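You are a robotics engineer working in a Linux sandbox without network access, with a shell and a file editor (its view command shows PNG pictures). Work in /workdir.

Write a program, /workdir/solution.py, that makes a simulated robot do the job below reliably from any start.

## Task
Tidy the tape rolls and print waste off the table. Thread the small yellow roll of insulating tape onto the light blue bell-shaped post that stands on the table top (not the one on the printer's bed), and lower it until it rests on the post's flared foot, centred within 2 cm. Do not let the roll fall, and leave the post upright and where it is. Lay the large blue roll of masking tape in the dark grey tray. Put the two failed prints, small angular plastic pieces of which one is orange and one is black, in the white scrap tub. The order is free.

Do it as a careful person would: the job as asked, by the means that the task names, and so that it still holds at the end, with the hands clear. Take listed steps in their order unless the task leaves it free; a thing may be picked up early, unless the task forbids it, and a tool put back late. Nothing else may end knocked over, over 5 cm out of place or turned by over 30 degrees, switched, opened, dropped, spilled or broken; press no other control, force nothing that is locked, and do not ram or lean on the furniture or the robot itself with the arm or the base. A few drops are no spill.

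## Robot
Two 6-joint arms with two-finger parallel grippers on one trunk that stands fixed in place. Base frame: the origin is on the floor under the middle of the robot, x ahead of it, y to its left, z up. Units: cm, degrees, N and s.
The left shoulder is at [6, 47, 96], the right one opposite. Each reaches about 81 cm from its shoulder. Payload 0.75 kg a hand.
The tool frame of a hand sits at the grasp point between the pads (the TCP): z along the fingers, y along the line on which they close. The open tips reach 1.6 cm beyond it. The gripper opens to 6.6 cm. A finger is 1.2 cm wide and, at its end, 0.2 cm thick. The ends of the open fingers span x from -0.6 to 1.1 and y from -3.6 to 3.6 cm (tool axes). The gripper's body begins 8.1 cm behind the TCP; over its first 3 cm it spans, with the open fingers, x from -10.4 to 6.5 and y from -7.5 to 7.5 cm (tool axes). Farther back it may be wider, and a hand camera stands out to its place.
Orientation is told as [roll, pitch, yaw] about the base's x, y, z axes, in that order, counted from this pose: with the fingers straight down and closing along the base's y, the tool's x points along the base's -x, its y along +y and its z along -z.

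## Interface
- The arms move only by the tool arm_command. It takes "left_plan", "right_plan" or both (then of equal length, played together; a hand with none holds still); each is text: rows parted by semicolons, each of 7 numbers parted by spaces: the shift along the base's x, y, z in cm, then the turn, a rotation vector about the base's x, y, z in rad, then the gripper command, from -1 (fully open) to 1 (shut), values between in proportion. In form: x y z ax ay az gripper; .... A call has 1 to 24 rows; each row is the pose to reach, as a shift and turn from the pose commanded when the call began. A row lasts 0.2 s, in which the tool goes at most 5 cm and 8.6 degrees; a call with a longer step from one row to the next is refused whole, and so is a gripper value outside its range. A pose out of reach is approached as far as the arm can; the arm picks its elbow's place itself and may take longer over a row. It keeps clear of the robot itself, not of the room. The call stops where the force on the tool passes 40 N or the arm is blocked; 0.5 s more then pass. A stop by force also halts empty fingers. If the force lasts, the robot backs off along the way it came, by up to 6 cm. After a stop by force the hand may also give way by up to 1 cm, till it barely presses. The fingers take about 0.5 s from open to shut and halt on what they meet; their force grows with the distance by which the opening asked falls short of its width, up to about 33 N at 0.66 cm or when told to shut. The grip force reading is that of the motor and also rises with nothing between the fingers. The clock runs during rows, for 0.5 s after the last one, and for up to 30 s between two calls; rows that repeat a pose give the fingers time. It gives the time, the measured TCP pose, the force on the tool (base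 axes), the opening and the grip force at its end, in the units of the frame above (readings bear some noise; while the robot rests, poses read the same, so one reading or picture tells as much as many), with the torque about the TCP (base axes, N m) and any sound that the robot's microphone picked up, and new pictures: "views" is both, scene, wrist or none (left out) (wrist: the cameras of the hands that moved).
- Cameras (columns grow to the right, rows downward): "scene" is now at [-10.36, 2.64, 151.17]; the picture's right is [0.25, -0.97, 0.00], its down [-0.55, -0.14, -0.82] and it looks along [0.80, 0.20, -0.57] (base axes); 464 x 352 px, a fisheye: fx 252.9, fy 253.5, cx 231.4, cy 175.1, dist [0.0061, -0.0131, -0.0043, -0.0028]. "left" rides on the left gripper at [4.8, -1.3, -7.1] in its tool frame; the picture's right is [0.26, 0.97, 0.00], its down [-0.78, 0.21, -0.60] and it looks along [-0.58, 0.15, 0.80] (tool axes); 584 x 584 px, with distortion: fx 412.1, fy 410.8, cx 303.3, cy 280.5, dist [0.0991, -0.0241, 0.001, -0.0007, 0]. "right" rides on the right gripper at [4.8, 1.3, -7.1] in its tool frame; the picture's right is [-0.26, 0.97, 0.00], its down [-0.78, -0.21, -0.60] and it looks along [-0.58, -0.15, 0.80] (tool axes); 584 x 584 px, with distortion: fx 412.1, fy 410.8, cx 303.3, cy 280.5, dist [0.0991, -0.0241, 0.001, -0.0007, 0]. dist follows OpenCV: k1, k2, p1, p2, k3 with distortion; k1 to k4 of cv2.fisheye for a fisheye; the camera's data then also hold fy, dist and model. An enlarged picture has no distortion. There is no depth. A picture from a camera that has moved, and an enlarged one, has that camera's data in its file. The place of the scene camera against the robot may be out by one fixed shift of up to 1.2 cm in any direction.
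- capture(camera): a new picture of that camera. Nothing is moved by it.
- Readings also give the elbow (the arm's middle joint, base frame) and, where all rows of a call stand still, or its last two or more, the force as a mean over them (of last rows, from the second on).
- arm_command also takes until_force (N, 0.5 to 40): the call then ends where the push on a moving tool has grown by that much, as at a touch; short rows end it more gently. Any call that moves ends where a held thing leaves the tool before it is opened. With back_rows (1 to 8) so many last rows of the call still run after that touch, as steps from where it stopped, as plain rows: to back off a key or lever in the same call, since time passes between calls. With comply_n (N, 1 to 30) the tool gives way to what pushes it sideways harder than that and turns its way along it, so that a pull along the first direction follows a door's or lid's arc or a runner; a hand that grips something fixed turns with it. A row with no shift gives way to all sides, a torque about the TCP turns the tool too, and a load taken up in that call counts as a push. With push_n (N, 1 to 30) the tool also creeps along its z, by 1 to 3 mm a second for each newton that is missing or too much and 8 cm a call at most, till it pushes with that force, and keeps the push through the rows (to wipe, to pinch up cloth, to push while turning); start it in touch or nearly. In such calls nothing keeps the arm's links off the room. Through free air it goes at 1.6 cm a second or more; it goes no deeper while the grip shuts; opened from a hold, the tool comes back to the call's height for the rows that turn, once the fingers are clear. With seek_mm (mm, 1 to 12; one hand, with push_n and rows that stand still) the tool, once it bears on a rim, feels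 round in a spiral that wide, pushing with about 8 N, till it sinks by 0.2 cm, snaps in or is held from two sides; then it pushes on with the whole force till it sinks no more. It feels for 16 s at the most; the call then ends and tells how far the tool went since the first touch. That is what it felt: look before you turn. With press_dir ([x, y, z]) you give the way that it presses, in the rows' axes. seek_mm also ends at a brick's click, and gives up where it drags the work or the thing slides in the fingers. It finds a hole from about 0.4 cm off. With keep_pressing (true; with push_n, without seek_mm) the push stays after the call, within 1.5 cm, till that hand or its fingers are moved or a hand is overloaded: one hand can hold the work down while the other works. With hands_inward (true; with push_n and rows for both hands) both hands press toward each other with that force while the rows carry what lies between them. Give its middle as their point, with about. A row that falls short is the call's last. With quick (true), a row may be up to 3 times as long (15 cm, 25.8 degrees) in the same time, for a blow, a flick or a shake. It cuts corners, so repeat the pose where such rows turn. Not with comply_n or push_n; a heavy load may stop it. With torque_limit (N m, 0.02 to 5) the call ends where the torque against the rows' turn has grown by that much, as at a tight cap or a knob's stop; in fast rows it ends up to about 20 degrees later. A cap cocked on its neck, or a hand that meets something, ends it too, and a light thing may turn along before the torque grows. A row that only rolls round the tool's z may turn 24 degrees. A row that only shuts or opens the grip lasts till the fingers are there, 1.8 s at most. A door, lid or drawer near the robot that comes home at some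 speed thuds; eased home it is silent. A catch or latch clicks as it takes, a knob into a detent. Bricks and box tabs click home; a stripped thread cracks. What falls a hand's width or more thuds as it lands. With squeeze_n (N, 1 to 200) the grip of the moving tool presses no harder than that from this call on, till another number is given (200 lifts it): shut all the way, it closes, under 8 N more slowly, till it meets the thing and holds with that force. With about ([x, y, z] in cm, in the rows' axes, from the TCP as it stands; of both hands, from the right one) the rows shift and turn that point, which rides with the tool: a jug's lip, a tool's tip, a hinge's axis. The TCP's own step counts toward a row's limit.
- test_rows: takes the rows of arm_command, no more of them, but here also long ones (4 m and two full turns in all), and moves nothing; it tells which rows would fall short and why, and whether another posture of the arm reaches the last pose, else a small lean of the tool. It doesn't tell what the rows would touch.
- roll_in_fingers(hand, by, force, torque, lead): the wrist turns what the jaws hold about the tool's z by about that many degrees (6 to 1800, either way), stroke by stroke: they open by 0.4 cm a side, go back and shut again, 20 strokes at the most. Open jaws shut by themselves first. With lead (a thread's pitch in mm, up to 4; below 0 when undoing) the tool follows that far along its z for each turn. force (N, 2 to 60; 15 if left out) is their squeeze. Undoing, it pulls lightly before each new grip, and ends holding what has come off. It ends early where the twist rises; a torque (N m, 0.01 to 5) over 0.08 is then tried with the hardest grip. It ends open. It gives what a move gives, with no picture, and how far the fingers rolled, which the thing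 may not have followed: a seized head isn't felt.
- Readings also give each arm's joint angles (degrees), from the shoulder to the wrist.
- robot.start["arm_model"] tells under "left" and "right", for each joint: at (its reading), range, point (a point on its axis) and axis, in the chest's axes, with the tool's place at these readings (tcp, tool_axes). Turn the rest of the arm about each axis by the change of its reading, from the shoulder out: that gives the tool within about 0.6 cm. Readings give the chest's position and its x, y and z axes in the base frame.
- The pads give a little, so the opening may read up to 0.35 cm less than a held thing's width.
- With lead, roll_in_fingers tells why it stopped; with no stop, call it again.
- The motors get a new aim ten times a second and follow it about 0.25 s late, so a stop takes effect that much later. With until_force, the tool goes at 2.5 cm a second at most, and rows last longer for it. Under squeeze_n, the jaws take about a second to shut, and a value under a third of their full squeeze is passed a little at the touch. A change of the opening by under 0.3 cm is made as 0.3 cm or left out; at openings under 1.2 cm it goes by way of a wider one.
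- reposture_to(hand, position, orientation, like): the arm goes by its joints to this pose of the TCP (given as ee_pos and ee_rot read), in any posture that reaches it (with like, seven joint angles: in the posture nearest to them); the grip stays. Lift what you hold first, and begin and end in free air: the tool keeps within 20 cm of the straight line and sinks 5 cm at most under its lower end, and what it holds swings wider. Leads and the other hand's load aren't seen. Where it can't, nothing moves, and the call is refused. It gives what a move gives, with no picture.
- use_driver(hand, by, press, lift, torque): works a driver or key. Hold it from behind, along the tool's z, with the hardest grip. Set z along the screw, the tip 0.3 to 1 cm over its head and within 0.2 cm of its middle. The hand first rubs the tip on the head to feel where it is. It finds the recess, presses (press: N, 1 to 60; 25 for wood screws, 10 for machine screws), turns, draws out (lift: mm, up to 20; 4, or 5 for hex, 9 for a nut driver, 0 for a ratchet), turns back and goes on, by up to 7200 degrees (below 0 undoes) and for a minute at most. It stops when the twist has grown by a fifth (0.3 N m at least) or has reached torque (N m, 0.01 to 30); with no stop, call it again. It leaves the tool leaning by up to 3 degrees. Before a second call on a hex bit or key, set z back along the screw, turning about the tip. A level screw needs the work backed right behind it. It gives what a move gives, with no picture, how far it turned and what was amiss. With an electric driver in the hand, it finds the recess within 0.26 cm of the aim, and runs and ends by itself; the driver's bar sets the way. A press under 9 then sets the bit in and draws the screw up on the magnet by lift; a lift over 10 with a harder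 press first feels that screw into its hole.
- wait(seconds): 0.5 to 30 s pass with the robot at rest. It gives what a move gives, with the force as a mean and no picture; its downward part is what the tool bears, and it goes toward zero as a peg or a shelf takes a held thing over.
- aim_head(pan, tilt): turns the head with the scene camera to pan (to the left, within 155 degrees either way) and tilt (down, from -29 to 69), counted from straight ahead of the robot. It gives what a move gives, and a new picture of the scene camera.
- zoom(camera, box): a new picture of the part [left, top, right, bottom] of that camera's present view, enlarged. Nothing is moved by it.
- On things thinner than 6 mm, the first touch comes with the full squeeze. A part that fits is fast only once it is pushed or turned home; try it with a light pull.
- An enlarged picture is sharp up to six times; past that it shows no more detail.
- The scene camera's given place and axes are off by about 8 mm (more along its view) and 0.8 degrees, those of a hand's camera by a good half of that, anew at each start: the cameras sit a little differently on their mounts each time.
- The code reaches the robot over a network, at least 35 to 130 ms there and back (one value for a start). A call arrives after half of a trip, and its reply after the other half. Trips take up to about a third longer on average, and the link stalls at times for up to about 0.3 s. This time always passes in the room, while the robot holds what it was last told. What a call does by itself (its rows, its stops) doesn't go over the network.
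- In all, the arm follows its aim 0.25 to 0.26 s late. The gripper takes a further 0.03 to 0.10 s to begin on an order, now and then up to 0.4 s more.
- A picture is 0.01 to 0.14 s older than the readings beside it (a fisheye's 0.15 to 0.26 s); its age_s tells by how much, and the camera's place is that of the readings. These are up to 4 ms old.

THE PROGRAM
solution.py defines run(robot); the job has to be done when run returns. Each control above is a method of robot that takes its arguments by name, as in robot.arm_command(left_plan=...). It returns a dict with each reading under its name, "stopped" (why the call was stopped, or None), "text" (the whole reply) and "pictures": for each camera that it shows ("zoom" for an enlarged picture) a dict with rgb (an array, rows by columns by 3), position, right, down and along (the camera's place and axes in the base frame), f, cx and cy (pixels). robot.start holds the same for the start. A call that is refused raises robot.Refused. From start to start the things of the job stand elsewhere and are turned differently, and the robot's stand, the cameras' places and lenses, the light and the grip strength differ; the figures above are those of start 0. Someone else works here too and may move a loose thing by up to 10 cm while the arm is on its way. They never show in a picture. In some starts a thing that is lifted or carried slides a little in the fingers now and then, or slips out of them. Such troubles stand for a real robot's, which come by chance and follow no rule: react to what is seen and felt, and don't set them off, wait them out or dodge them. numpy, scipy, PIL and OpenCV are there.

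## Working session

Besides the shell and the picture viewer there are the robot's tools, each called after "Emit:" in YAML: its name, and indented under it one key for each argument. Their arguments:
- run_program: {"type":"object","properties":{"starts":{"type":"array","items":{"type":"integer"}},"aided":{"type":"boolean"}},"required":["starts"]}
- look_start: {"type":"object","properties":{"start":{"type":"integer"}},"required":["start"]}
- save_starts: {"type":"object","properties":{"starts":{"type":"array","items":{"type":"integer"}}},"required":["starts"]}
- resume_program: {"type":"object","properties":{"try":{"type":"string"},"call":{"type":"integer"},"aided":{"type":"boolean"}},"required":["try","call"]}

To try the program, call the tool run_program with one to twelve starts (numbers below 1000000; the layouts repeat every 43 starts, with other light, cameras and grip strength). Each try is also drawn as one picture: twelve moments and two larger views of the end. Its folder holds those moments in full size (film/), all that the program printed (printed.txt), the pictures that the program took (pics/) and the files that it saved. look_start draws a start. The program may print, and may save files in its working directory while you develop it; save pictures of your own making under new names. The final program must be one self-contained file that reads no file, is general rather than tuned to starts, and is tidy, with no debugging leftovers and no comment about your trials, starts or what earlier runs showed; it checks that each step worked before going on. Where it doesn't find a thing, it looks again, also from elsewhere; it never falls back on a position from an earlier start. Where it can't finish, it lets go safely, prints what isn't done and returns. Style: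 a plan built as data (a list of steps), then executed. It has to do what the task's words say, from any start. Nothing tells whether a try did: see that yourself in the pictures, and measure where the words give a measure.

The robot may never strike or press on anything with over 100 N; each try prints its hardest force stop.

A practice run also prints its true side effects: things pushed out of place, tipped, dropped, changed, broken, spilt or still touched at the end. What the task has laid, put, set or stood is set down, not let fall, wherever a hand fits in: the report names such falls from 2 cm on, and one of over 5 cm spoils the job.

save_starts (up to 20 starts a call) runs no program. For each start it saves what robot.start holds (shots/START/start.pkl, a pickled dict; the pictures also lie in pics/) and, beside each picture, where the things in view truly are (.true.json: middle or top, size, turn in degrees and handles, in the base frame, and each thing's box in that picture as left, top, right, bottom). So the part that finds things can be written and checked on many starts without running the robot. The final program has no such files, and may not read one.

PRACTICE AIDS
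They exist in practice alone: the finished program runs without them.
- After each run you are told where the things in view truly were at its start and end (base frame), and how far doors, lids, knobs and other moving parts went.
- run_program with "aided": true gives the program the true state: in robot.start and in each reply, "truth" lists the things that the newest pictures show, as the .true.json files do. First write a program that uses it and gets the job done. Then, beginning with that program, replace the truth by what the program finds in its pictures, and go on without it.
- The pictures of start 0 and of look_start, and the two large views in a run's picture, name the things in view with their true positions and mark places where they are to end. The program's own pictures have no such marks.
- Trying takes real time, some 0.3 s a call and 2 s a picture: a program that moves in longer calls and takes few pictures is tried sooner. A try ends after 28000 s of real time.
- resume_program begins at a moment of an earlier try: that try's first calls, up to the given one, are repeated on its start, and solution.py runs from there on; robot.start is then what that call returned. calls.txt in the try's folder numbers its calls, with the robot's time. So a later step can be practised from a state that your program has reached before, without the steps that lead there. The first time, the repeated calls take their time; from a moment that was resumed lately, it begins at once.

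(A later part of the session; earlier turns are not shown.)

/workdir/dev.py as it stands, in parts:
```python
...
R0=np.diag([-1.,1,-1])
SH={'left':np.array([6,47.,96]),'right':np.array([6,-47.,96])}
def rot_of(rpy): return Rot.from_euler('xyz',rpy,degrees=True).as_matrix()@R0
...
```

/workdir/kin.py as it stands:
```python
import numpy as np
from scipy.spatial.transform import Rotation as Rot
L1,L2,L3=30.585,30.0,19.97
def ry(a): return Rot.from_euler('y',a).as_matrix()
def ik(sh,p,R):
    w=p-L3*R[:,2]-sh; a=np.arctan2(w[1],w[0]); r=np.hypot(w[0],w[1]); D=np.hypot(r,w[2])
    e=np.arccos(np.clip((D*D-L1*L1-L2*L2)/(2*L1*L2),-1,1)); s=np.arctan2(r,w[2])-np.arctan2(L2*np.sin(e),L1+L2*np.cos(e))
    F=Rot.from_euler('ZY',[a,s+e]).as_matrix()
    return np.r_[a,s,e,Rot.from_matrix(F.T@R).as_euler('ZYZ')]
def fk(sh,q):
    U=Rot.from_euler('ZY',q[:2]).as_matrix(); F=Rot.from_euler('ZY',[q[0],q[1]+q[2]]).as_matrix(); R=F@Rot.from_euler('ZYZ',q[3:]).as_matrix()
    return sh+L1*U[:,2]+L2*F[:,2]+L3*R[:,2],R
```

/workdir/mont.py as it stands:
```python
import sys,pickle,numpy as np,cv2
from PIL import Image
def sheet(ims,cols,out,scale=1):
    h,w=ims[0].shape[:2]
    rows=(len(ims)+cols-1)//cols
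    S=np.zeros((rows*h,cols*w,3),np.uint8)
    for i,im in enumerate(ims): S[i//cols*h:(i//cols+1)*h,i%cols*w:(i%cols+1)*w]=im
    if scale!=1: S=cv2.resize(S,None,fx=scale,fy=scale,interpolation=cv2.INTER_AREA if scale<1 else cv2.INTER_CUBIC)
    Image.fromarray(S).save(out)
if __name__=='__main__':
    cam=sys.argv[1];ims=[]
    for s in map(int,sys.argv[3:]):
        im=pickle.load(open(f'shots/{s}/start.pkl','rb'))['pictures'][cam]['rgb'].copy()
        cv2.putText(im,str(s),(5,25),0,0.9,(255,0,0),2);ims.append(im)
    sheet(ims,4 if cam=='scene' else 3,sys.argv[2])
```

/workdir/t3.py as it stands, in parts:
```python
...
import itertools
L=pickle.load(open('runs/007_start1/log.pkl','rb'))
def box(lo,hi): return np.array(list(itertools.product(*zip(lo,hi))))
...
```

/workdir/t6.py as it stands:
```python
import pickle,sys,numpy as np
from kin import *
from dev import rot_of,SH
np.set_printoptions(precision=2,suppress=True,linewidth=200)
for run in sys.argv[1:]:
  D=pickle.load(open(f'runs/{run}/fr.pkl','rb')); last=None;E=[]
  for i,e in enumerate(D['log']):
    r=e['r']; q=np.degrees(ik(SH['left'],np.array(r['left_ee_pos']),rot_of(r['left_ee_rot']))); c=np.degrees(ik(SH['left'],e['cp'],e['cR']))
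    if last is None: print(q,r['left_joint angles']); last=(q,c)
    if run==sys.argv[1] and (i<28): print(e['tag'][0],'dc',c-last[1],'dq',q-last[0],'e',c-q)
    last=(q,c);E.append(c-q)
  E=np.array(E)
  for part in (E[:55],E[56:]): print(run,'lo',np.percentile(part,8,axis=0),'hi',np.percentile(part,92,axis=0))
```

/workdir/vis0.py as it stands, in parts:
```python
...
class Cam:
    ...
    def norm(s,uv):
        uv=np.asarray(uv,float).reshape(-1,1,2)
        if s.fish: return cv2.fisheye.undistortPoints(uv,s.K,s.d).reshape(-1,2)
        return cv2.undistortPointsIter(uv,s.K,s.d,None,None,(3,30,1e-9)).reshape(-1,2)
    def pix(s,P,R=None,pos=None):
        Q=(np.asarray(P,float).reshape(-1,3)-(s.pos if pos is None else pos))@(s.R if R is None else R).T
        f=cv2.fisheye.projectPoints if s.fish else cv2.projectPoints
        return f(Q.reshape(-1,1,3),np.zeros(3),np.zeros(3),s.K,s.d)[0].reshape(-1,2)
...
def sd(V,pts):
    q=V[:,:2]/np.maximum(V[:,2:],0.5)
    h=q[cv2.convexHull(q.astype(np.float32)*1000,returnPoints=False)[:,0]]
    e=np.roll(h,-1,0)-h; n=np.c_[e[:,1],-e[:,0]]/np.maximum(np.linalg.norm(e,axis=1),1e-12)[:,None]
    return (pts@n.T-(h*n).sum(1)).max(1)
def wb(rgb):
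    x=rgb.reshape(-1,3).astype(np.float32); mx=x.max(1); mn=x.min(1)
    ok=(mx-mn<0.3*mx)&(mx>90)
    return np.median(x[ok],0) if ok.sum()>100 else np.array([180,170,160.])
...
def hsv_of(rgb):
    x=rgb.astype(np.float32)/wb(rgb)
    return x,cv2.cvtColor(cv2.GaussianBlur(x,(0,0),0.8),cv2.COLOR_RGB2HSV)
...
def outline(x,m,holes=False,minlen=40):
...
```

```bash
cd /workdir; python3 t6.py 009_start27 009_start11
```

```text
[-60.18  33.01  29.45   0.1  118.29 -60.03] [60.2, 21.7, 0.0, 40.8, -0.1, 118.3, 60.1]
s dc [0. 0. 0. 0. 0. 0.] dq [0. 0. 0. 0. 0. 0.] e [0. 0. 0. 0. 0. 0.]
m dc [ 17.35 -26.96  36.38  -1.03 -16.11  63.91] dq [ 17.94 -25.38  34.94  -1.98 -14.7   63.83] e [-0.59 -1.58  1.44  0.96 -1.4   0.08]
w dc [0. 0. 0. 0. 0. 0.] dq [ 0.07 -0.22  0.32 -0.02 -0.19  0.17] e [-0.66 -1.36  1.11  0.97 -1.21 -0.09]
w dc [0. 0. 0. 0. 0. 0.] dq [ 0.03 -0.03  0.03 -0.   -0.    0.03] e [-0.68 -1.33  1.08  0.98 -1.21 -0.11]
w dc [0. 0. 0. 0. 0. 0.] dq [-0.   -0.06  0.09  0.01 -0.03 -0.1 ] e [-0.68 -1.27  0.99  0.97 -1.18 -0.01]
m dc [ 0.99  0.58  0.44  0.42 -0.76  1.32] dq [ 0.9  -0.03  0.19  0.26 -0.55  1.47] e [-0.59 -0.66  1.24  1.13 -1.38 -0.16]
m dc [-0.13 -0.37  0.45  0.11 -0.09 -0.11] dq [ 0.04  0.01  0.32  0.02 -0.13  0.05] e [-0.76 -1.04  1.38  1.22 -1.35 -0.32]
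w dc [0. 0. 0. 0. 0. 0.] dq [ 0.01 -0.02  0.04 -0.   -0.02  0.01] e [-0.77 -1.02  1.33  1.22 -1.33 -0.33]
w dc [0. 0. 0. 0. 0. 0.] dq [-0.    0.03  0.    0.01  0.07 -0.  ] e [-0.77 -1.05  1.33  1.21 -1.4  -0.33]
w dc [0. 0. 0. 0. 0. 0.] dq [ 0.03 -0.04  0.08 -0.   -0.04  0.03] e [-0.79 -1.01  1.25  1.21 -1.35 -0.35]
m dc [ 0.18  0.2  -0.35  0.11  0.1   0.12] dq [ 0.03 -0.04  0.08 -0.   -0.04  0.03] e [-0.64 -0.78  0.82  1.32 -1.21 -0.26]
m dc [ 3.07 -0.95  8.22  0.   -3.53 -4.86] dq [ 3.04 -0.51  7.95  0.18 -3.45 -4.42] e [-0.61 -1.22  1.09  1.15 -1.3  -0.71]
w dc [0. 0. 0. 0. 0. 0.] dq [ 0.02 -0.04  0.14  0.   -0.    0.02] e [-0.63 -1.18  0.94  1.14 -1.29 -0.73]
w dc [0. 0. 0. 0. 0. 0.] dq [-0.02 -0.    0.01  0.   -0.   -0.12] e [-0.61 -1.17  0.94  1.14 -1.29 -0.61]
w dc [0. 0. 0. 0. 0. 0.] dq [ 0.03 -0.05  0.08 -0.   -0.03  0.03] e [-0.64 -1.12  0.86  1.14 -1.27 -0.64]
m dc [ 0.41  0.17 -0.27  0.03  0.11  0.32] dq [ 0.43 -0.04  0.05 -0.   -0.    0.13] e [-0.66 -0.91  0.55  1.17 -1.16 -0.45]
m dc [-0.07 -0.38 -1.32  0.02  1.33  0.09] dq [ 0.16 -0.07 -0.87 -0.    1.04  0.03] e [-0.89 -1.22  0.1   1.19 -0.88 -0.4 ]
w dc [0. 0. 0. 0. 0. 0.] dq [-0.02  0.03 -0.21 -0.    0.18 -0.03] e [-0.87 -1.25  0.3   1.19 -1.05 -0.37]
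w dc [0. 0. 0. 0. 0. 0.] dq [ 0.01 -0.04 -0.04 -0.   -0.03  0.01] e [-0.88 -1.21  0.34  1.19 -1.03 -0.38]
w dc [0. 0. 0. 0. 0. 0.] dq [ 0.03 -0.03 -0.12 -0.    0.05  0.02] e [-0.9  -1.18  0.46  1.19 -1.08 -0.41]
m dc [ 1.46  2.25 -5.1  -1.31  2.71  0.53] dq [ 1.18  0.54 -4.63 -1.    2.33  0.3 ] e [-0.62  0.53 -0.01  0.89 -0.7  -0.18]
m dc [-0.11 -6.79  3.65  1.12 -4.09 -0.65] dq [ 0.25 -4.87  2.38  0.58 -3.53 -0.12] e [-0.98 -1.38  1.27  1.43 -1.26 -0.7 ]
w dc [0. 0. 0. 0. 0. 0.] dq [ 0.03 -0.15  0.15 -0.01 -0.1   0.03] e [-1.01 -1.23  1.12  1.43 -1.16 -0.73]
w dc [0. 0. 0. 0. 0. 0.] dq [ 0.   -0.03  0.05 -0.   -0.02  0.  ] e [-1.02 -1.2   1.07  1.43 -1.14 -0.74]
w dc [0. 0. 0. 0. 0. 0.] dq [ 0.06 -0.04  0.05 -0.01  0.    0.06] e [-1.08 -1.15  1.02  1.44 -1.14 -0.8 ]
m dc [-0.3   0.15 -0.41  0.04  0.23 -0.28] dq [-0.19 -0.01  0.01  0.13 -0.01 -0.17] e [-1.19 -1.    0.61  1.36 -0.91 -0.91]
m dc [ 0.13  1.14  1.94 -1.52 -3.38 -0.28] dq [-0.11  0.    1.41 -1.22 -2.89 -0.16] e [-0.95  0.14  1.13  1.05 -1.39 -1.03]
w dc [0. 0. 0. 0. 0. 0.] dq [ 0.02 -0.03  0.12 -0.11 -0.19  0.02] e [-0.97  0.17  1.01  1.16 -1.2  -1.05]
009_start27 lo [-1.17 -1.26 -0.02  0.95 -1.35 -1.22] hi [-0.61  0.66  1.26  1.46 -0.64 -0.13]
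009_start27 lo [-0.7  -1.77 -1.6   1.26 -1.12 -1.31] hi [-0.3   1.05  0.2   1.58  0.57 -0.51]
[-59.7   26.16  39.82   0.05 114.7  -59.58] [59.7, 14.9, 0.0, 51.2, 0.0, 114.6, 59.6]
009_start11 lo [-1.01 -1.07 -0.09  1.03 -1.18 -0.97] hi [-0.59  0.74  1.03  1.38 -0.56 -0.09]
009_start11 lo [-0.64 -1.51 -1.33  1.05 -0.58 -1.13] hi [-0.24  0.87 -0.07  1.6   0.53 -0.4 ]
```

```bash
cd /workdir; cat > t7.py <<'E'
from vis0 import *
from dev import rot_of
from mont import sheet
L=pickle.load(open('runs/007_start1/log.pkl','rb')); ims=[]
for i,ax,off in ((13,0,-3.8),(13,0,0),(15,1,0)):
    e=L[i]; cam=Cam(e['pic']); p=np.array(e['r']['left_ee_pos']); R=rot_of(e['r']['left_ee_rot'])
    S=24; u,v=np.meshgrid(np.arange(-13,13,1/S),np.arange(-22,4,1/S)); P=np.zeros(u.shape+(3,)); P[...,ax]=u; P[...,2]=v; P[...,1-ax]=off
    uv=cam.pix(P.reshape(-1,3)@R.T+p).reshape(u.shape+(2,)).astype(np.float32)
    im=cv2.remap(cam.rgb,uv[...,0],uv[...,1],cv2.INTER_CUBIC); im=(255*(im/255.)**0.55).astype(np.uint8)
    for k in range(-12,13,2):
        cv2.line(im,((k+13)*S,0),((k+13)*S,26*S),(255,0,0) if k==0 else (0,120,255),1); cv2.putText(im,str(k),((k+13)*S+2,12),0,0.45,(255,255,0),1)
    for k in range(-20,4,2):
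        cv2.line(im,(0,(k+22)*S),(26*S,(k+22)*S),(255,0,0) if k==0 else (0,120,255),1); cv2.putText(im,str(k),(2,(k+22)*S-2),0,0.45,(255,255,0),1)
    ims.append(im)
sheet(ims,3,'v/a.png')
E
python3 t7.py
cat > t6b.py <<'E'
import pickle,sys,numpy as np
from kin import *
from dev import rot_of,SH,R0
from scipy.optimize import least_squares
np.set_printoptions(precision=2,suppress=True,linewidth=200)
for run in sys.argv[1:]:
  D=pickle.load(open(f'runs/{run}/fr.pkl','rb'))['log']
  Q=np.array([np.degrees(ik(SH['left'],np.array(e['r']['left_ee_pos']),rot_of(e['r']['left_ee_rot']))) for e in D])
  idx=[i for i in range(2,len(D)) if D[i]['tag']=='wait' and D[i-1]['tag']=='move']
  def res(x):
    o=[]
    for i in idx:
        c=np.degrees(ik(SH['left'],D[i]['cp']+x[:3],D[i]['cR']@D[0]['cR'].T@R0)); dq=Q[i]-Q[i-2]; q=np.radians(Q[i]); p,R=fk(SH['left'],q)
        a=np.array([np.cos(q[0]),np.sin(q[0]),0]); l1=(p-SH['left'])@a; l2=l1-L1*np.sin(q[1]); l3=L3*R[:,2]@a
        o.append(np.where(abs(dq)>0.3,c-Q[i]-x[3:9]*np.sign(dq)-np.array([0,l1*x[9],l2*x[10],0,l3*x[11],0])/50,0))
    return np.array(o)
  x=least_squares(lambda x:res(x).ravel(),np.zeros(12),loss='soft_l1',f_scale=0.1).x; r=res(x)
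  print(run,x[:3],'dead',x[3:9],'grav',x[9:],'rms',np.sqrt((r**2).sum(0)/(r!=0).sum(0)),D[0]['cp']+x[:3])
E
python3 t6b.py 009_start27 009_start11
```

```text
009_start27 [-0.11  0.44  0.67] dead [0.16 1.01 0.42 0.12 0.23 0.3 ] grav [-1.29 -0.16  1.03] rms [0.09 0.17 0.26 0.34 0.26 0.18] [ 27.3   10.15 116.22]
009_start11 [-0.13  0.46  0.61] dead [0.07 0.97 0.31 0.21 0.19 0.1 ] grav [-1.29 -0.12  0.39] rms [0.1  0.17 0.22 0.44 0.18 0.22] [ 26.39  12.37 116.31]
```

View /workdir/v/a.png

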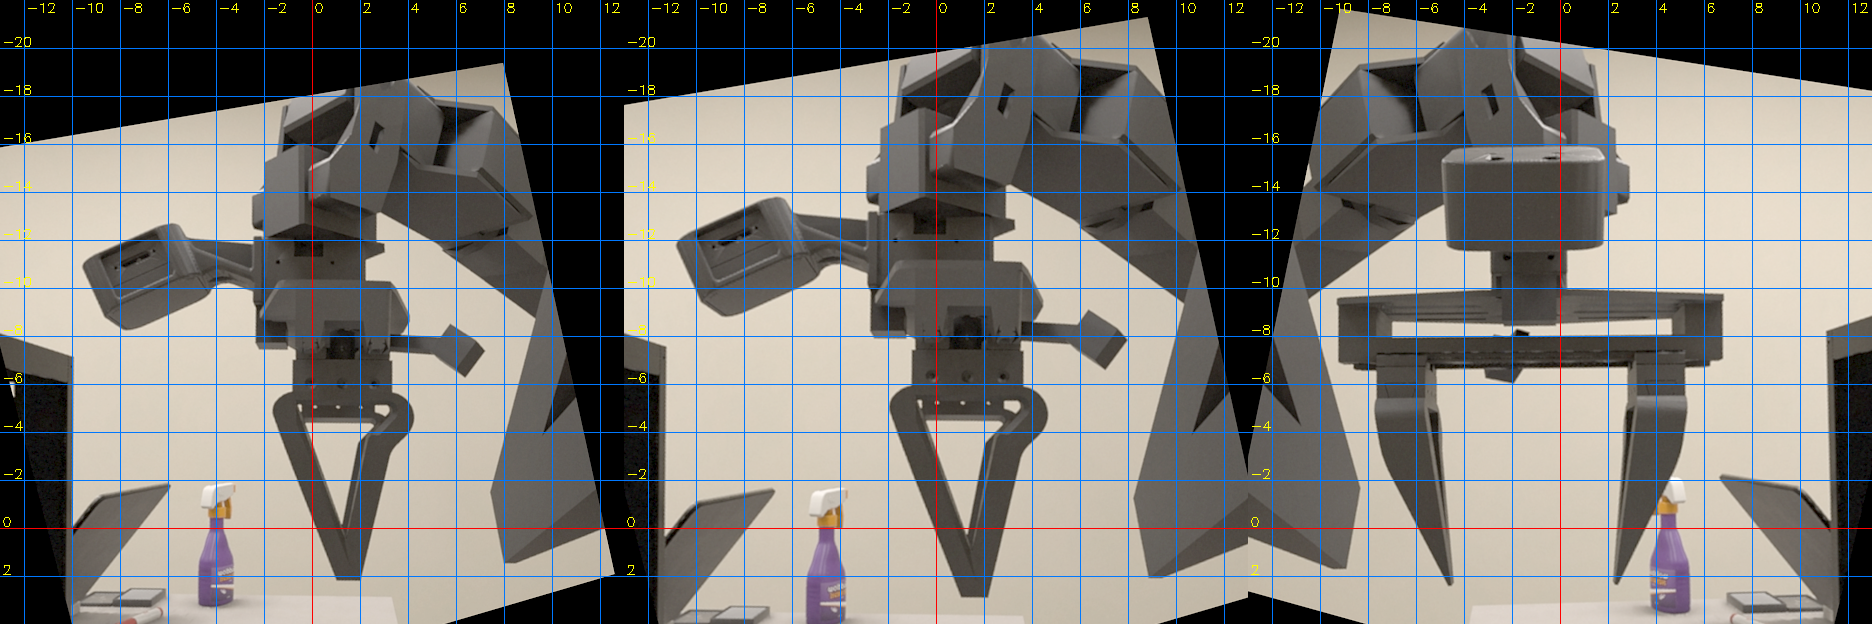

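```bash
cd /workdir
cat > t6c.py <<'E'
import pickle,sys,numpy as np
from kin import *
from dev import rot_of,SH,R0
np.set_printoptions(precision=2,suppress=True,linewidth=200)
D=pickle.load(open(f'runs/009_start27/fr.pkl','rb'))['log']
Q=np.array([np.degrees(ik(SH['left'],np.array(e['r']['left_ee_pos']),rot_of(e['r']['left_ee_rot']))) for e in D])
idx=[i for i in range(2,len(D)) if D[i]['tag']=='wait' and D[i-1]['tag']=='move']
for i in idx:
    c=np.degrees(ik(SH['left'],D[i]['cp']+[0,0,0.4],D[i]['cR']@D[0]['cR'].T@R0)); q=np.radians(Q[i]); r=D[i]['r']
    p,R=fk(SH['left'],q); J=[]
    for j in range(6):
        p2,R2=fk(SH['left'],q+1e-5*np.eye(6)[j]); J.append(np.r_[(p2-p)/100,Rot.from_matrix(R2@R.T).as_rotvec()]/1e-5)
    tau=np.array(J)@np.r_[r['left_mean force'],r['left_ft_torque']]
    print('dq',Q[i]-Q[i-2],'e',c-Q[i],'tau',-tau)
E
python3 t6c.py
```

```text
dq [ 18.   -25.6   35.26  -2.   -14.9   64.  ] e [-0.2  -1.27  0.24  0.19 -0.67  0.08] tau [0.21 0.51 5.18 0.12 3.25 0.05]
dq [ 0.05 -0.01  0.36  0.02 -0.15  0.06] e [-0.32 -0.94  0.47  0.43 -0.77 -0.15] tau [ 0.31  0.96  4.55  0.37  2.53 -0.  ]
dq [ 3.06 -0.55  8.1   0.18 -3.45 -4.4 ] e [-0.2  -1.24  0.24  0.42 -0.83 -0.51] tau [0.16 0.38 5.17 0.26 3.09 0.01]
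dq [ 0.13 -0.04 -1.08 -0.    1.22  0.  ] e [-0.43 -1.28 -0.43  0.45 -0.57 -0.16] tau [ 0.28 -2.77 -2.66  0.13  0.15  0.04]
dq [ 0.28 -5.03  2.52  0.57 -3.62 -0.09] e [-0.53 -1.18  0.31  0.63 -0.68 -0.48] tau [ 0.03  0.48  5.03  0.16  3.08 -0.02]
dq [-0.1  -0.03  1.54 -1.32 -3.09 -0.15] e [-0.5   0.17  0.26  0.37 -0.74 -0.79] tau [-0.09  1.75  3.17 -0.07  0.93  0.01]
dq [-0.16  0.77  5.27  0.86 -5.87 -0.56] e [-0.69  0.6   0.1   0.48 -0.44 -0.76] tau [-0.31  2.23  2.23 -0.11  0.4  -0.04]
dq [ 0.06  1.42 -1.23 -0.08  0.   -0.14] e [-0.19  0.54 -0.58  0.19 -0.71 -0.31] tau [ 0.41 -1.08 -4.84  0.03 -3.11 -0.06]
dq [ 5.58 -0.05 -0.81  0.25  5.59  3.56] e [-0.35  0.44 -0.64  0.49 -0.22 -0.39] tau [ 0.44 -1.09 -4.19  0.17 -2.01  0.02]
dq [-0.08 -0.09  0.08  0.02  0.2  -0.18] e [-0.94 -0.77 -0.71  0.92 -0.22 -1.02] tau [-0.35 -2.28 -1.48 -0.15  0.66 -0.06]
dq [ -1.74   5.91 -19.36  -1.56   9.82   7.45] e [-0.54  0.57 -0.77  0.28 -0.18 -0.14] tau [-0.21 -1.66 -5.52 -0.36 -3.03  0.06]
dq [ -8.78  21.61  -7.35  -2.09 -39.49  -7.27] e [-0.38  0.37 -0.99  0.38 -0.74 -0.71] tau [ 0.09 -2.47 -6.74 -0.3  -5.   -0.1 ]
dq [-0.05  0.61 -0.89  0.05  0.37 -0.09] e [-0.33  0.72 -1.84  0.52  0.53 -0.57] tau [ 0.31 -3.03 -7.13 -0.19 -5.01 -0.01]
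dq [-2.79  3.77 -7.54  4.53  5.52 -3.55] e [-0.41  0.86 -2.11  0.63  0.73 -0.71] tau [-0.17 -3.59 -7.6  -0.12 -5.6  -0.01]
dq [-0.27  0.04 -0.55  0.11  0.51 -0.2 ] e [-0.39  0.97 -2.26  0.65  0.77 -0.73] tau [ 0.07 -3.71 -7.7  -0.03 -5.74  0.01]
dq [-1.36 -6.57 12.78 -7.03 -7.48 18.35] e [-0.35 -1.86 -0.32  0.34 -0.4  -0.16] tau [-0.78  0.55  5.1  -0.1   4.53 -0.03]
dq [-0.01  0.46 -4.3  -0.23  1.69  0.26] e [-0.24  0.49 -1.28  0.47  0.15 -0.1 ] tau [ 0.76 -3.52 -7.41 -0.19 -5.48  0.01]
dq [ -4.38  -8.2   19.68  17.12 -12.63 -40.96] e [-0.35 -1.69 -0.43  0.64 -0.06 -0.76] tau [-0.02  0.72  6.08 -0.25  4.5   0.02]
dq [ 0.04  0.04  0.03 -0.08  0.14  0.11] e [-0.1   0.79 -1.69  0.7   0.45 -0.66] tau [-0.05 -2.29 -6.51  0.28 -4.09  0.02]
dq [  4.89  10.63 -22.11 -13.7   17.97  36.  ] e [-0.09  0.37 -1.21  0.49  0.01 -0.38] tau [ 0.49 -0.92 -3.24 -0.1  -2.58 -0.06]
dq [-0.97  0.11  0.32  0.57  0.07 -0.37] e [-0.39 -0.7  -0.7   0.5  -0.05 -0.64] tau [-0.63  2.    3.89 -0.    2.71 -0.02]
dq [  2.96  -3.15   5.1    8.15  -1.03 -19.77] e [ 0.01 -1.64 -0.84  0.64  0.14 -0.59] tau [0.45 1.87 7.22 0.09 5.66 0.  ]
```

```bash
cd /workdir; cat > t6b.py <<'E'
import pickle,sys,numpy as np
from kin import *
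from dev import rot_of,SH,R0
from scipy.optimize import least_squares
np.set_printoptions(precision=2,suppress=True,linewidth=200)
for run in sys.argv[1:]:
  D=pickle.load(open(f'runs/{run}/fr.pkl','rb'))['log']
  Q=np.array([np.degrees(ik(SH['left'],np.array(e['r']['left_ee_pos']),rot_of(e['r']['left_ee_rot']))) for e in D])
  idx=[i for i in range(2,len(D)) if D[i]['tag']=='wait' and D[i-1]['tag']=='move']
  def res(x,show=False):
    o=[]
    for i in idx:
        c=np.degrees(ik(SH['left'],D[i]['cp']+x[:3],D[i]['cR']@D[0]['cR'].T@Rot.from_rotvec(x[12:15],degrees=True).as_matrix()@R0)); dq=Q[i]-Q[i-2]; q=np.radians(Q[i]); p,R=fk(SH['left'],q)
        a=np.array([np.cos(q[0]),np.sin(q[0]),0]); l1=(p-SH['left'])@a; l2=l1-L1*np.sin(q[1]); l3=L3*R[:,2]@a
        e=c-Q[i]-np.array([0,l1*x[9],l2*x[10],0,l3*x[11],0])/50
        if show: print(dq,e)
        o.append(np.where(abs(dq)>0.3,e-x[3:9]*np.sign(dq),0))
    return np.array(o)
  x=least_squares(lambda x:res(x).ravel(),np.zeros(15),loss='soft_l1',f_scale=0.1).x; r=res(x,run==sys.argv[1])
  print(run,x[:3],x[12:],'dead',x[3:9],'grav',x[9:12],'rms',np.sqrt((r**2).sum(0)/(r!=0).sum(0)),D[0]['cp']+x[:3],D[0]['r']['left_ee_rot'])
E
python3 t6b.py 009_start27 009_start11
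```

```text
[ 18.   -25.6   35.26  -2.   -14.9   64.  ] [ 0.14 -1.    0.41 -0.25 -0.21  0.39]
[ 0.05 -0.01  0.36  0.02 -0.15  0.06] [ 0.04 -0.67  0.64  0.   -0.31  0.18]
[ 3.06 -0.55  8.1   0.18 -3.45 -4.4 ] [ 0.21 -1.05  0.48  0.   -0.41 -0.09]
[ 0.13 -0.04 -1.08 -0.    1.22  0.  ] [-0.01 -1.08 -0.21  0.04 -0.14  0.25]
[ 0.28 -5.03  2.52  0.57 -3.62 -0.09] [-0.04 -0.93  0.36  0.15 -0.16 -0.  ]
[-0.1  -0.03  1.54 -1.32 -3.09 -0.15] [-0.04  0.42  0.37 -0.11 -0.25 -0.32]
[-0.16  0.77  5.27  0.86 -5.87 -0.56] [-0.26  0.82  0.29  0.02  0.01 -0.26]
[ 0.06  1.42 -1.23 -0.08  0.   -0.14] [ 0.22  0.78 -0.35 -0.27 -0.3   0.16]
[ 5.58 -0.05 -0.81  0.25  5.59  3.56] [ 0.13  0.67 -0.44  0.05  0.22  0.13]
[-0.08 -0.09  0.08  0.02  0.2  -0.18] [-0.43 -0.57 -0.56  0.47  0.25 -0.45]
[ -1.74   5.91 -19.36  -1.56   9.82   7.45] [-0.1   0.92 -0.61 -0.18  0.29  0.26]
[ -8.78  21.61  -7.35  -2.09 -39.49  -7.27] [-0.16  1.04 -0.04 -0.21 -0.84 -0.17]
[-0.05  0.61 -0.89  0.05  0.37 -0.09] [-0.11  1.35 -0.76 -0.05  0.36 -0.06]
[-2.79  3.77 -7.54  4.53  5.52 -3.55] [-0.23  1.39 -0.7   0.1   0.36 -0.28]
[-0.27  0.04 -0.55  0.11  0.51 -0.2 ] [-0.21  1.47 -0.81  0.12  0.37 -0.31]
[-1.36 -6.57 12.78 -7.03 -7.48 18.35] [-0.19 -1.11  0.52 -0.16 -0.33  0.27]
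[-0.01  0.46 -4.3  -0.23  1.69  0.26] [-0.08  1.18 -0.28 -0.02  0.13  0.3 ]
[ -4.38  -8.2   19.68  17.12 -12.63 -40.96] [-0.22 -1.07  0.41  0.09 -0.26 -0.3 ]
[ 0.04  0.04  0.03 -0.08  0.14  0.11] [ 0.04  1.38 -0.77  0.16  0.2  -0.19]
[  4.89  10.63 -22.11 -13.7   17.97  36.  ] [ 0.08  0.99 -0.04 -0.   -0.14  0.04]
[-0.97  0.11  0.32  0.57  0.07 -0.37] [-0.24 -0.07  0.43  0.02 -0.19 -0.26]
[  2.96  -3.15   5.1    8.15  -1.03 -19.77] [ 0.2  -1.08  0.26  0.12 -0.11 -0.19]
009_start27 [-0.35  0.39  0.62] [-0.39  0.06 -0.08] dead [0.18 1.04 0.41 0.12 0.24 0.23] grav [-1.57  0.45 -0.02] rms [0.05 0.17 0.21 0.07 0.22 0.09] [ 27.06  10.1  116.17] [0.7, 0.3, -0.1]
009_start11 [-0.35  0.4   0.59] [-0.42  0.02 -0.05] dead [0.09 0.96 0.26 0.1  0.18 0.09] grav [-1.54  0.36 -0.44] rms [0.1  0.14 0.21 0.16 0.16 0.19] [ 26.17  12.31 116.29] [0.6, 0.3, -0.1]
```

```bash
cd /workdir
cat > t8.py <<'E'
from vis0 import *
from mont import sheet
ims=[]
for s in (3,4,5,8):
    d=pickle.load(open(f'shots/{s}/start.pkl','rb')); rgb=d['pictures']['right']['rgb'][100:560,100:560]; x=rgb.astype(np.float32)/wb(d['pictures']['right']['rgb'])
    g=cv2.GaussianBlur(x,(0,0),1.0); v=g.mean(2)
    bl=(g[...,2]-g[...,0])/(v+0.1)
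    gr=cv2.GaussianBlur((g[...,1]-0.6*g[...,0]-0.4*g[...,2])/(v+0.1),(0,0),2)
    th=cv2.morphologyEx(v,cv2.MORPH_TOPHAT,cv2.getStructuringElement(cv2.MORPH_ELLIPSE,(11,11)))
    f=lambda a,lo,hi:cv2.applyColorMap(np.clip((a-lo)/(hi-lo)*255,0,255).astype(np.uint8),cv2.COLORMAP_TURBO)[...,::-1]
    ims+=[f(v,0,1.2),f(bl,-0.25,0.25),f(gr,-0.06,0.06),f(th,0,0.2)]
sheet(ims,4,'v/a.png',0.8)
E
python3 t8.py
```

```text
(no output)
```

View /workdir/v/a.png

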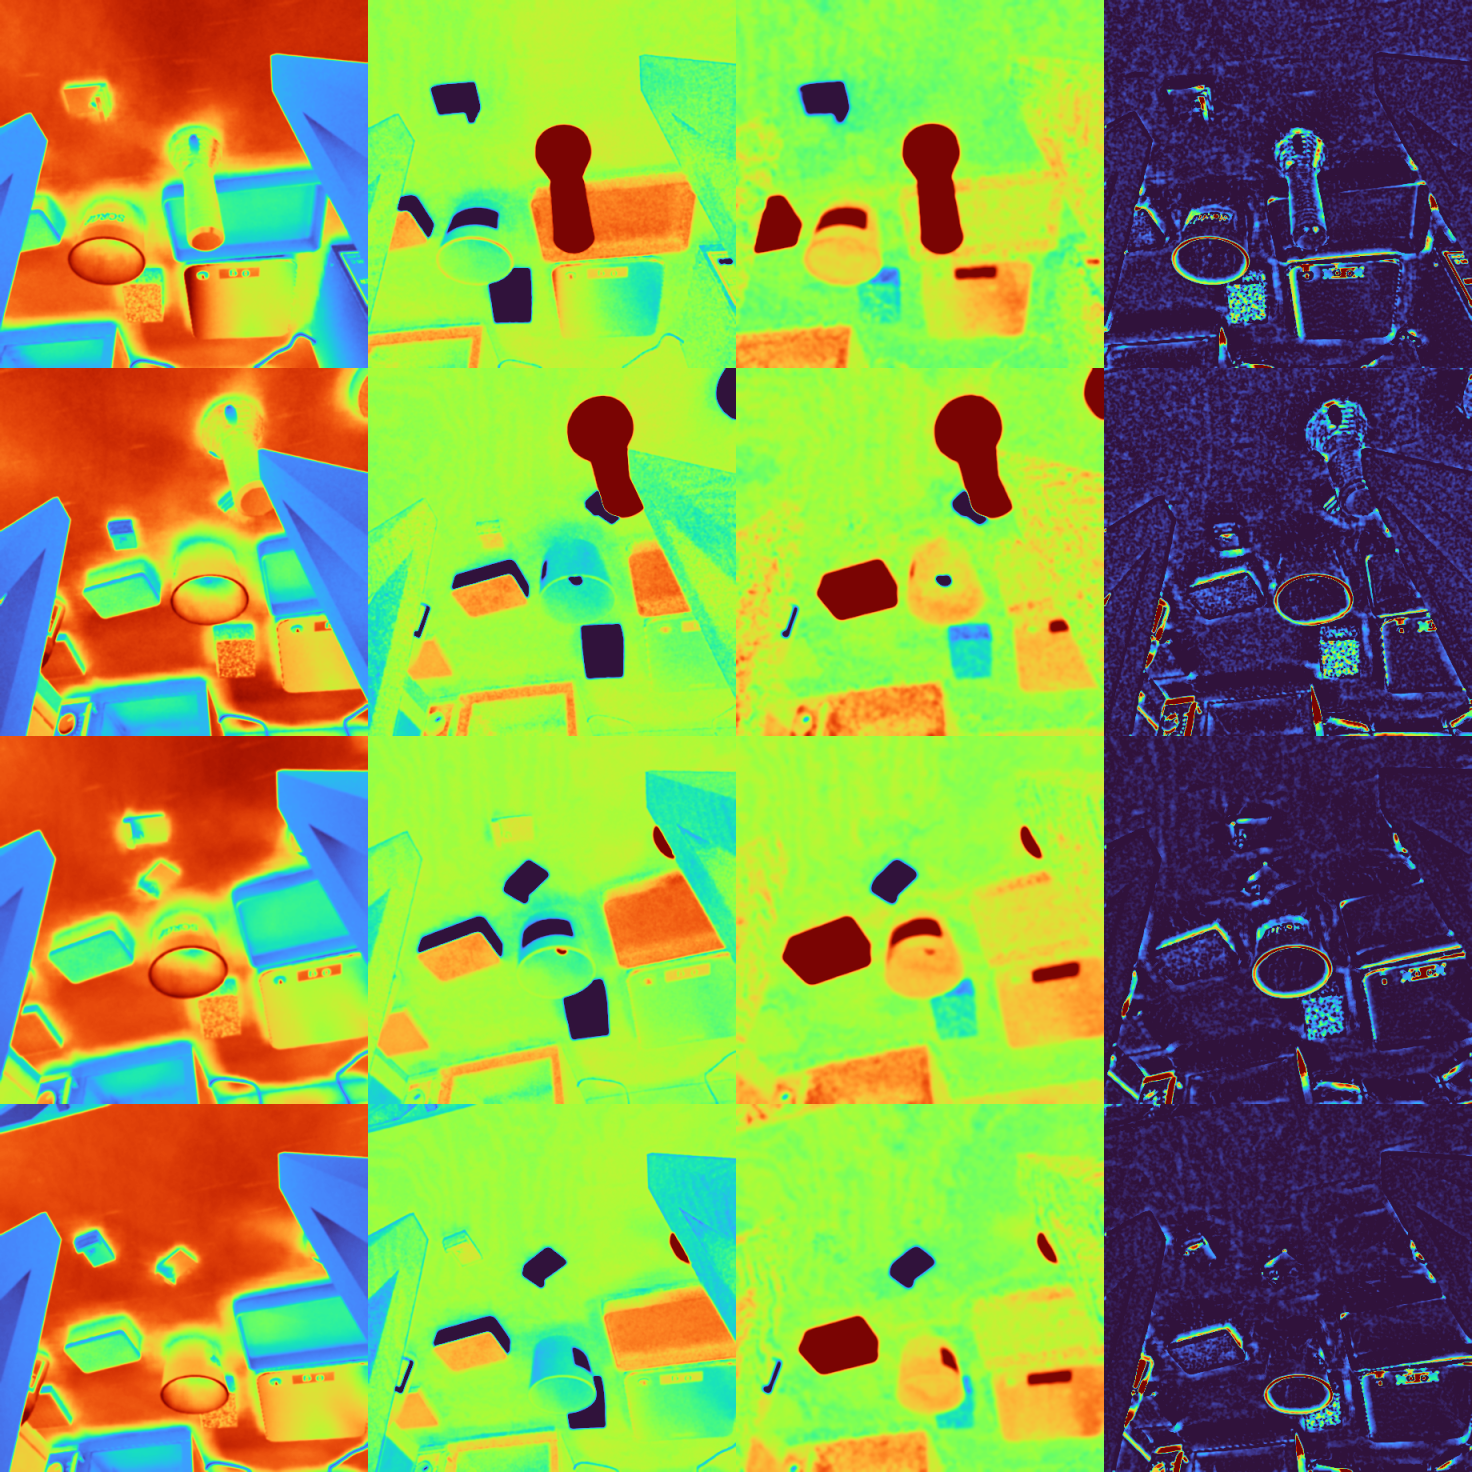

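```bash
cd /workdir; cat > t9.py <<'E'
from vis0 import *
from dev import rot_of
from scipy.sparse import lil_matrix
np.set_printoptions(precision=2,suppress=True,linewidth=200)
data=[]
for s in range(0,46):
    d=pickle.load(open(f'shots/{s}/start.pkl','rb'))
    for h in('left','right'):
        if h=='right' and d['right_ee_pos'][1]<-40: continue
        cam=Cam(d['pictures'][h]); x,hsv=hsv_of(cam.rgb); m=(hsv[...,2]<0.5).astype(np.uint8); p,b=outline(x,m,True); q=cam.norm(p[b.min(1)>0.7])
        R=rot_of(d[h+'_ee_rot']); P=np.array(d[h+'_ee_pos'])
        data.append([s,h,R.T@(cam.pos-P),cam.R@R,q])
def wedge(v,s):
    a0,a1,t0,b0,b1,t1,sl=v[:7]
    return np.array([[x,s*y,z] for xs,ys,z in (((a0,a1),(3.3,3.3+t0),1.6),((b0,b1),(3.3+sl,3.3+t1),-1.)) for x in xs for y in ys])
def one(v,w,D):
    s,h,c,Rc,q=D; R=Rc@Rot.from_rotvec(w[3:]).as_matrix().T
    return np.minimum(*[sd((wedge(v,k)-c-w[:3])@R.T,q) for k in(-1,1)])*412
v=np.array([-.25,.75,.2,-1.1,1.5,1.1,0]); W=np.zeros((len(data),6))
for D in data:
    s,h,c,Rc,q=D; t=np.array([[.25,k*3.3,1.6] for k in(-1,1)]); t=(t-c)@Rc.T; t=t[:,:2]/t[:,2:]
    D[4]=q[(np.linalg.norm(q[:,None]-t,axis=2).min(1)<0.2)&(abs(one(v,np.zeros(6),D))<45)]
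for it,fs in enumerate((10,3,1,.5,.5,.5)):
    for i,D in enumerate(data):
        W[i]=least_squares(lambda w:np.r_[one(v,w,D),w*[1,1,1,1e3,1e3,1e3]],W[i],loss='cauchy' if it>1 else 'soft_l1',f_scale=fs,x_scale=[1,1,1,.01,.01,.01]).x
        if it>=1: D[4]=D[4][abs(one(v,W[i],D))<12]
    if it:
        S=lil_matrix((sum(len(D[4]) for D in data)+3,7+3*len(data))); k=0
        for i,D in enumerate(data): S[k:k+len(D[4]),:7]=1; S[k:k+len(D[4]),7+3*i:10+3*i]=1; k+=len(D[4])
        f=lambda u:np.concatenate([one(u,np.r_[u[7+3*i:10+3*i],W[i,3:]],D) for i,D in enumerate(data)]+[[100*((u[0]+u[1])/2-.25),0,0]])
        S[k,:2]=1
        r=least_squares(f,np.r_[v,W[:,:3].ravel()],jac_sparsity=S,loss='cauchy',f_scale=fs,max_nfev=12); v=r.x[:7]; W[:,:3]=r.x[7:].reshape(-1,3)
        print(v,np.median(abs(r.fun)))
for h in('left','right'):
    k=[D[1]==h for D in data]; print(h,W[k,:3].mean(0),W[k,:3].std(0)/np.sqrt(sum(k)),W[k,:3].std(0))
for D,w in zip(data,W):
    if D[0] in(10,11,27): print(D[:2],w[:3],len(D[4]),np.median(abs(one(v,w,D))))
E
time python3 t9.py
```

```text
[-0.29  0.76  0.2  -1.07  1.43  1.1   0.18] 0.7019596870451265
[-0.27  0.76  0.18 -1.07  1.42  1.11  0.21] 0.24153153579300568
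[-0.26  0.77  0.16 -1.07  1.42  1.11  0.22] 0.13105805398439574
[-0.26  0.76  0.16 -1.07  1.41  1.12  0.22] 0.10805747592314119
[-0.25  0.76  0.16 -1.06  1.41  1.12  0.22] 0.09924701939703251
left [0.06 0.04 0.11] [0.06 0.04 0.07] [0.41 0.27 0.46]
right [0.05 0.06 0.09] [0.07 0.04 0.11] [0.38 0.24 0.62]
[10, 'left'] [ 0.09 -0.3  -0.63] 216 0.11185517761651909
[11, 'left'] [ 0.03 -0.17  0.05] 298 0.1013032496618238
[11, 'right'] [ 0.02  0.26 -0.04] 376 0.08402545968745068
[27, 'left'] [ 0.3   0.23 -0.  ] 168 0.09505673454883945
[27, 'right'] [ 0.14 -0.13  0.4 ] 341 0.08810496625995334
real	0m17.555s
user	0m22.442s
sys	0m0.447s
```

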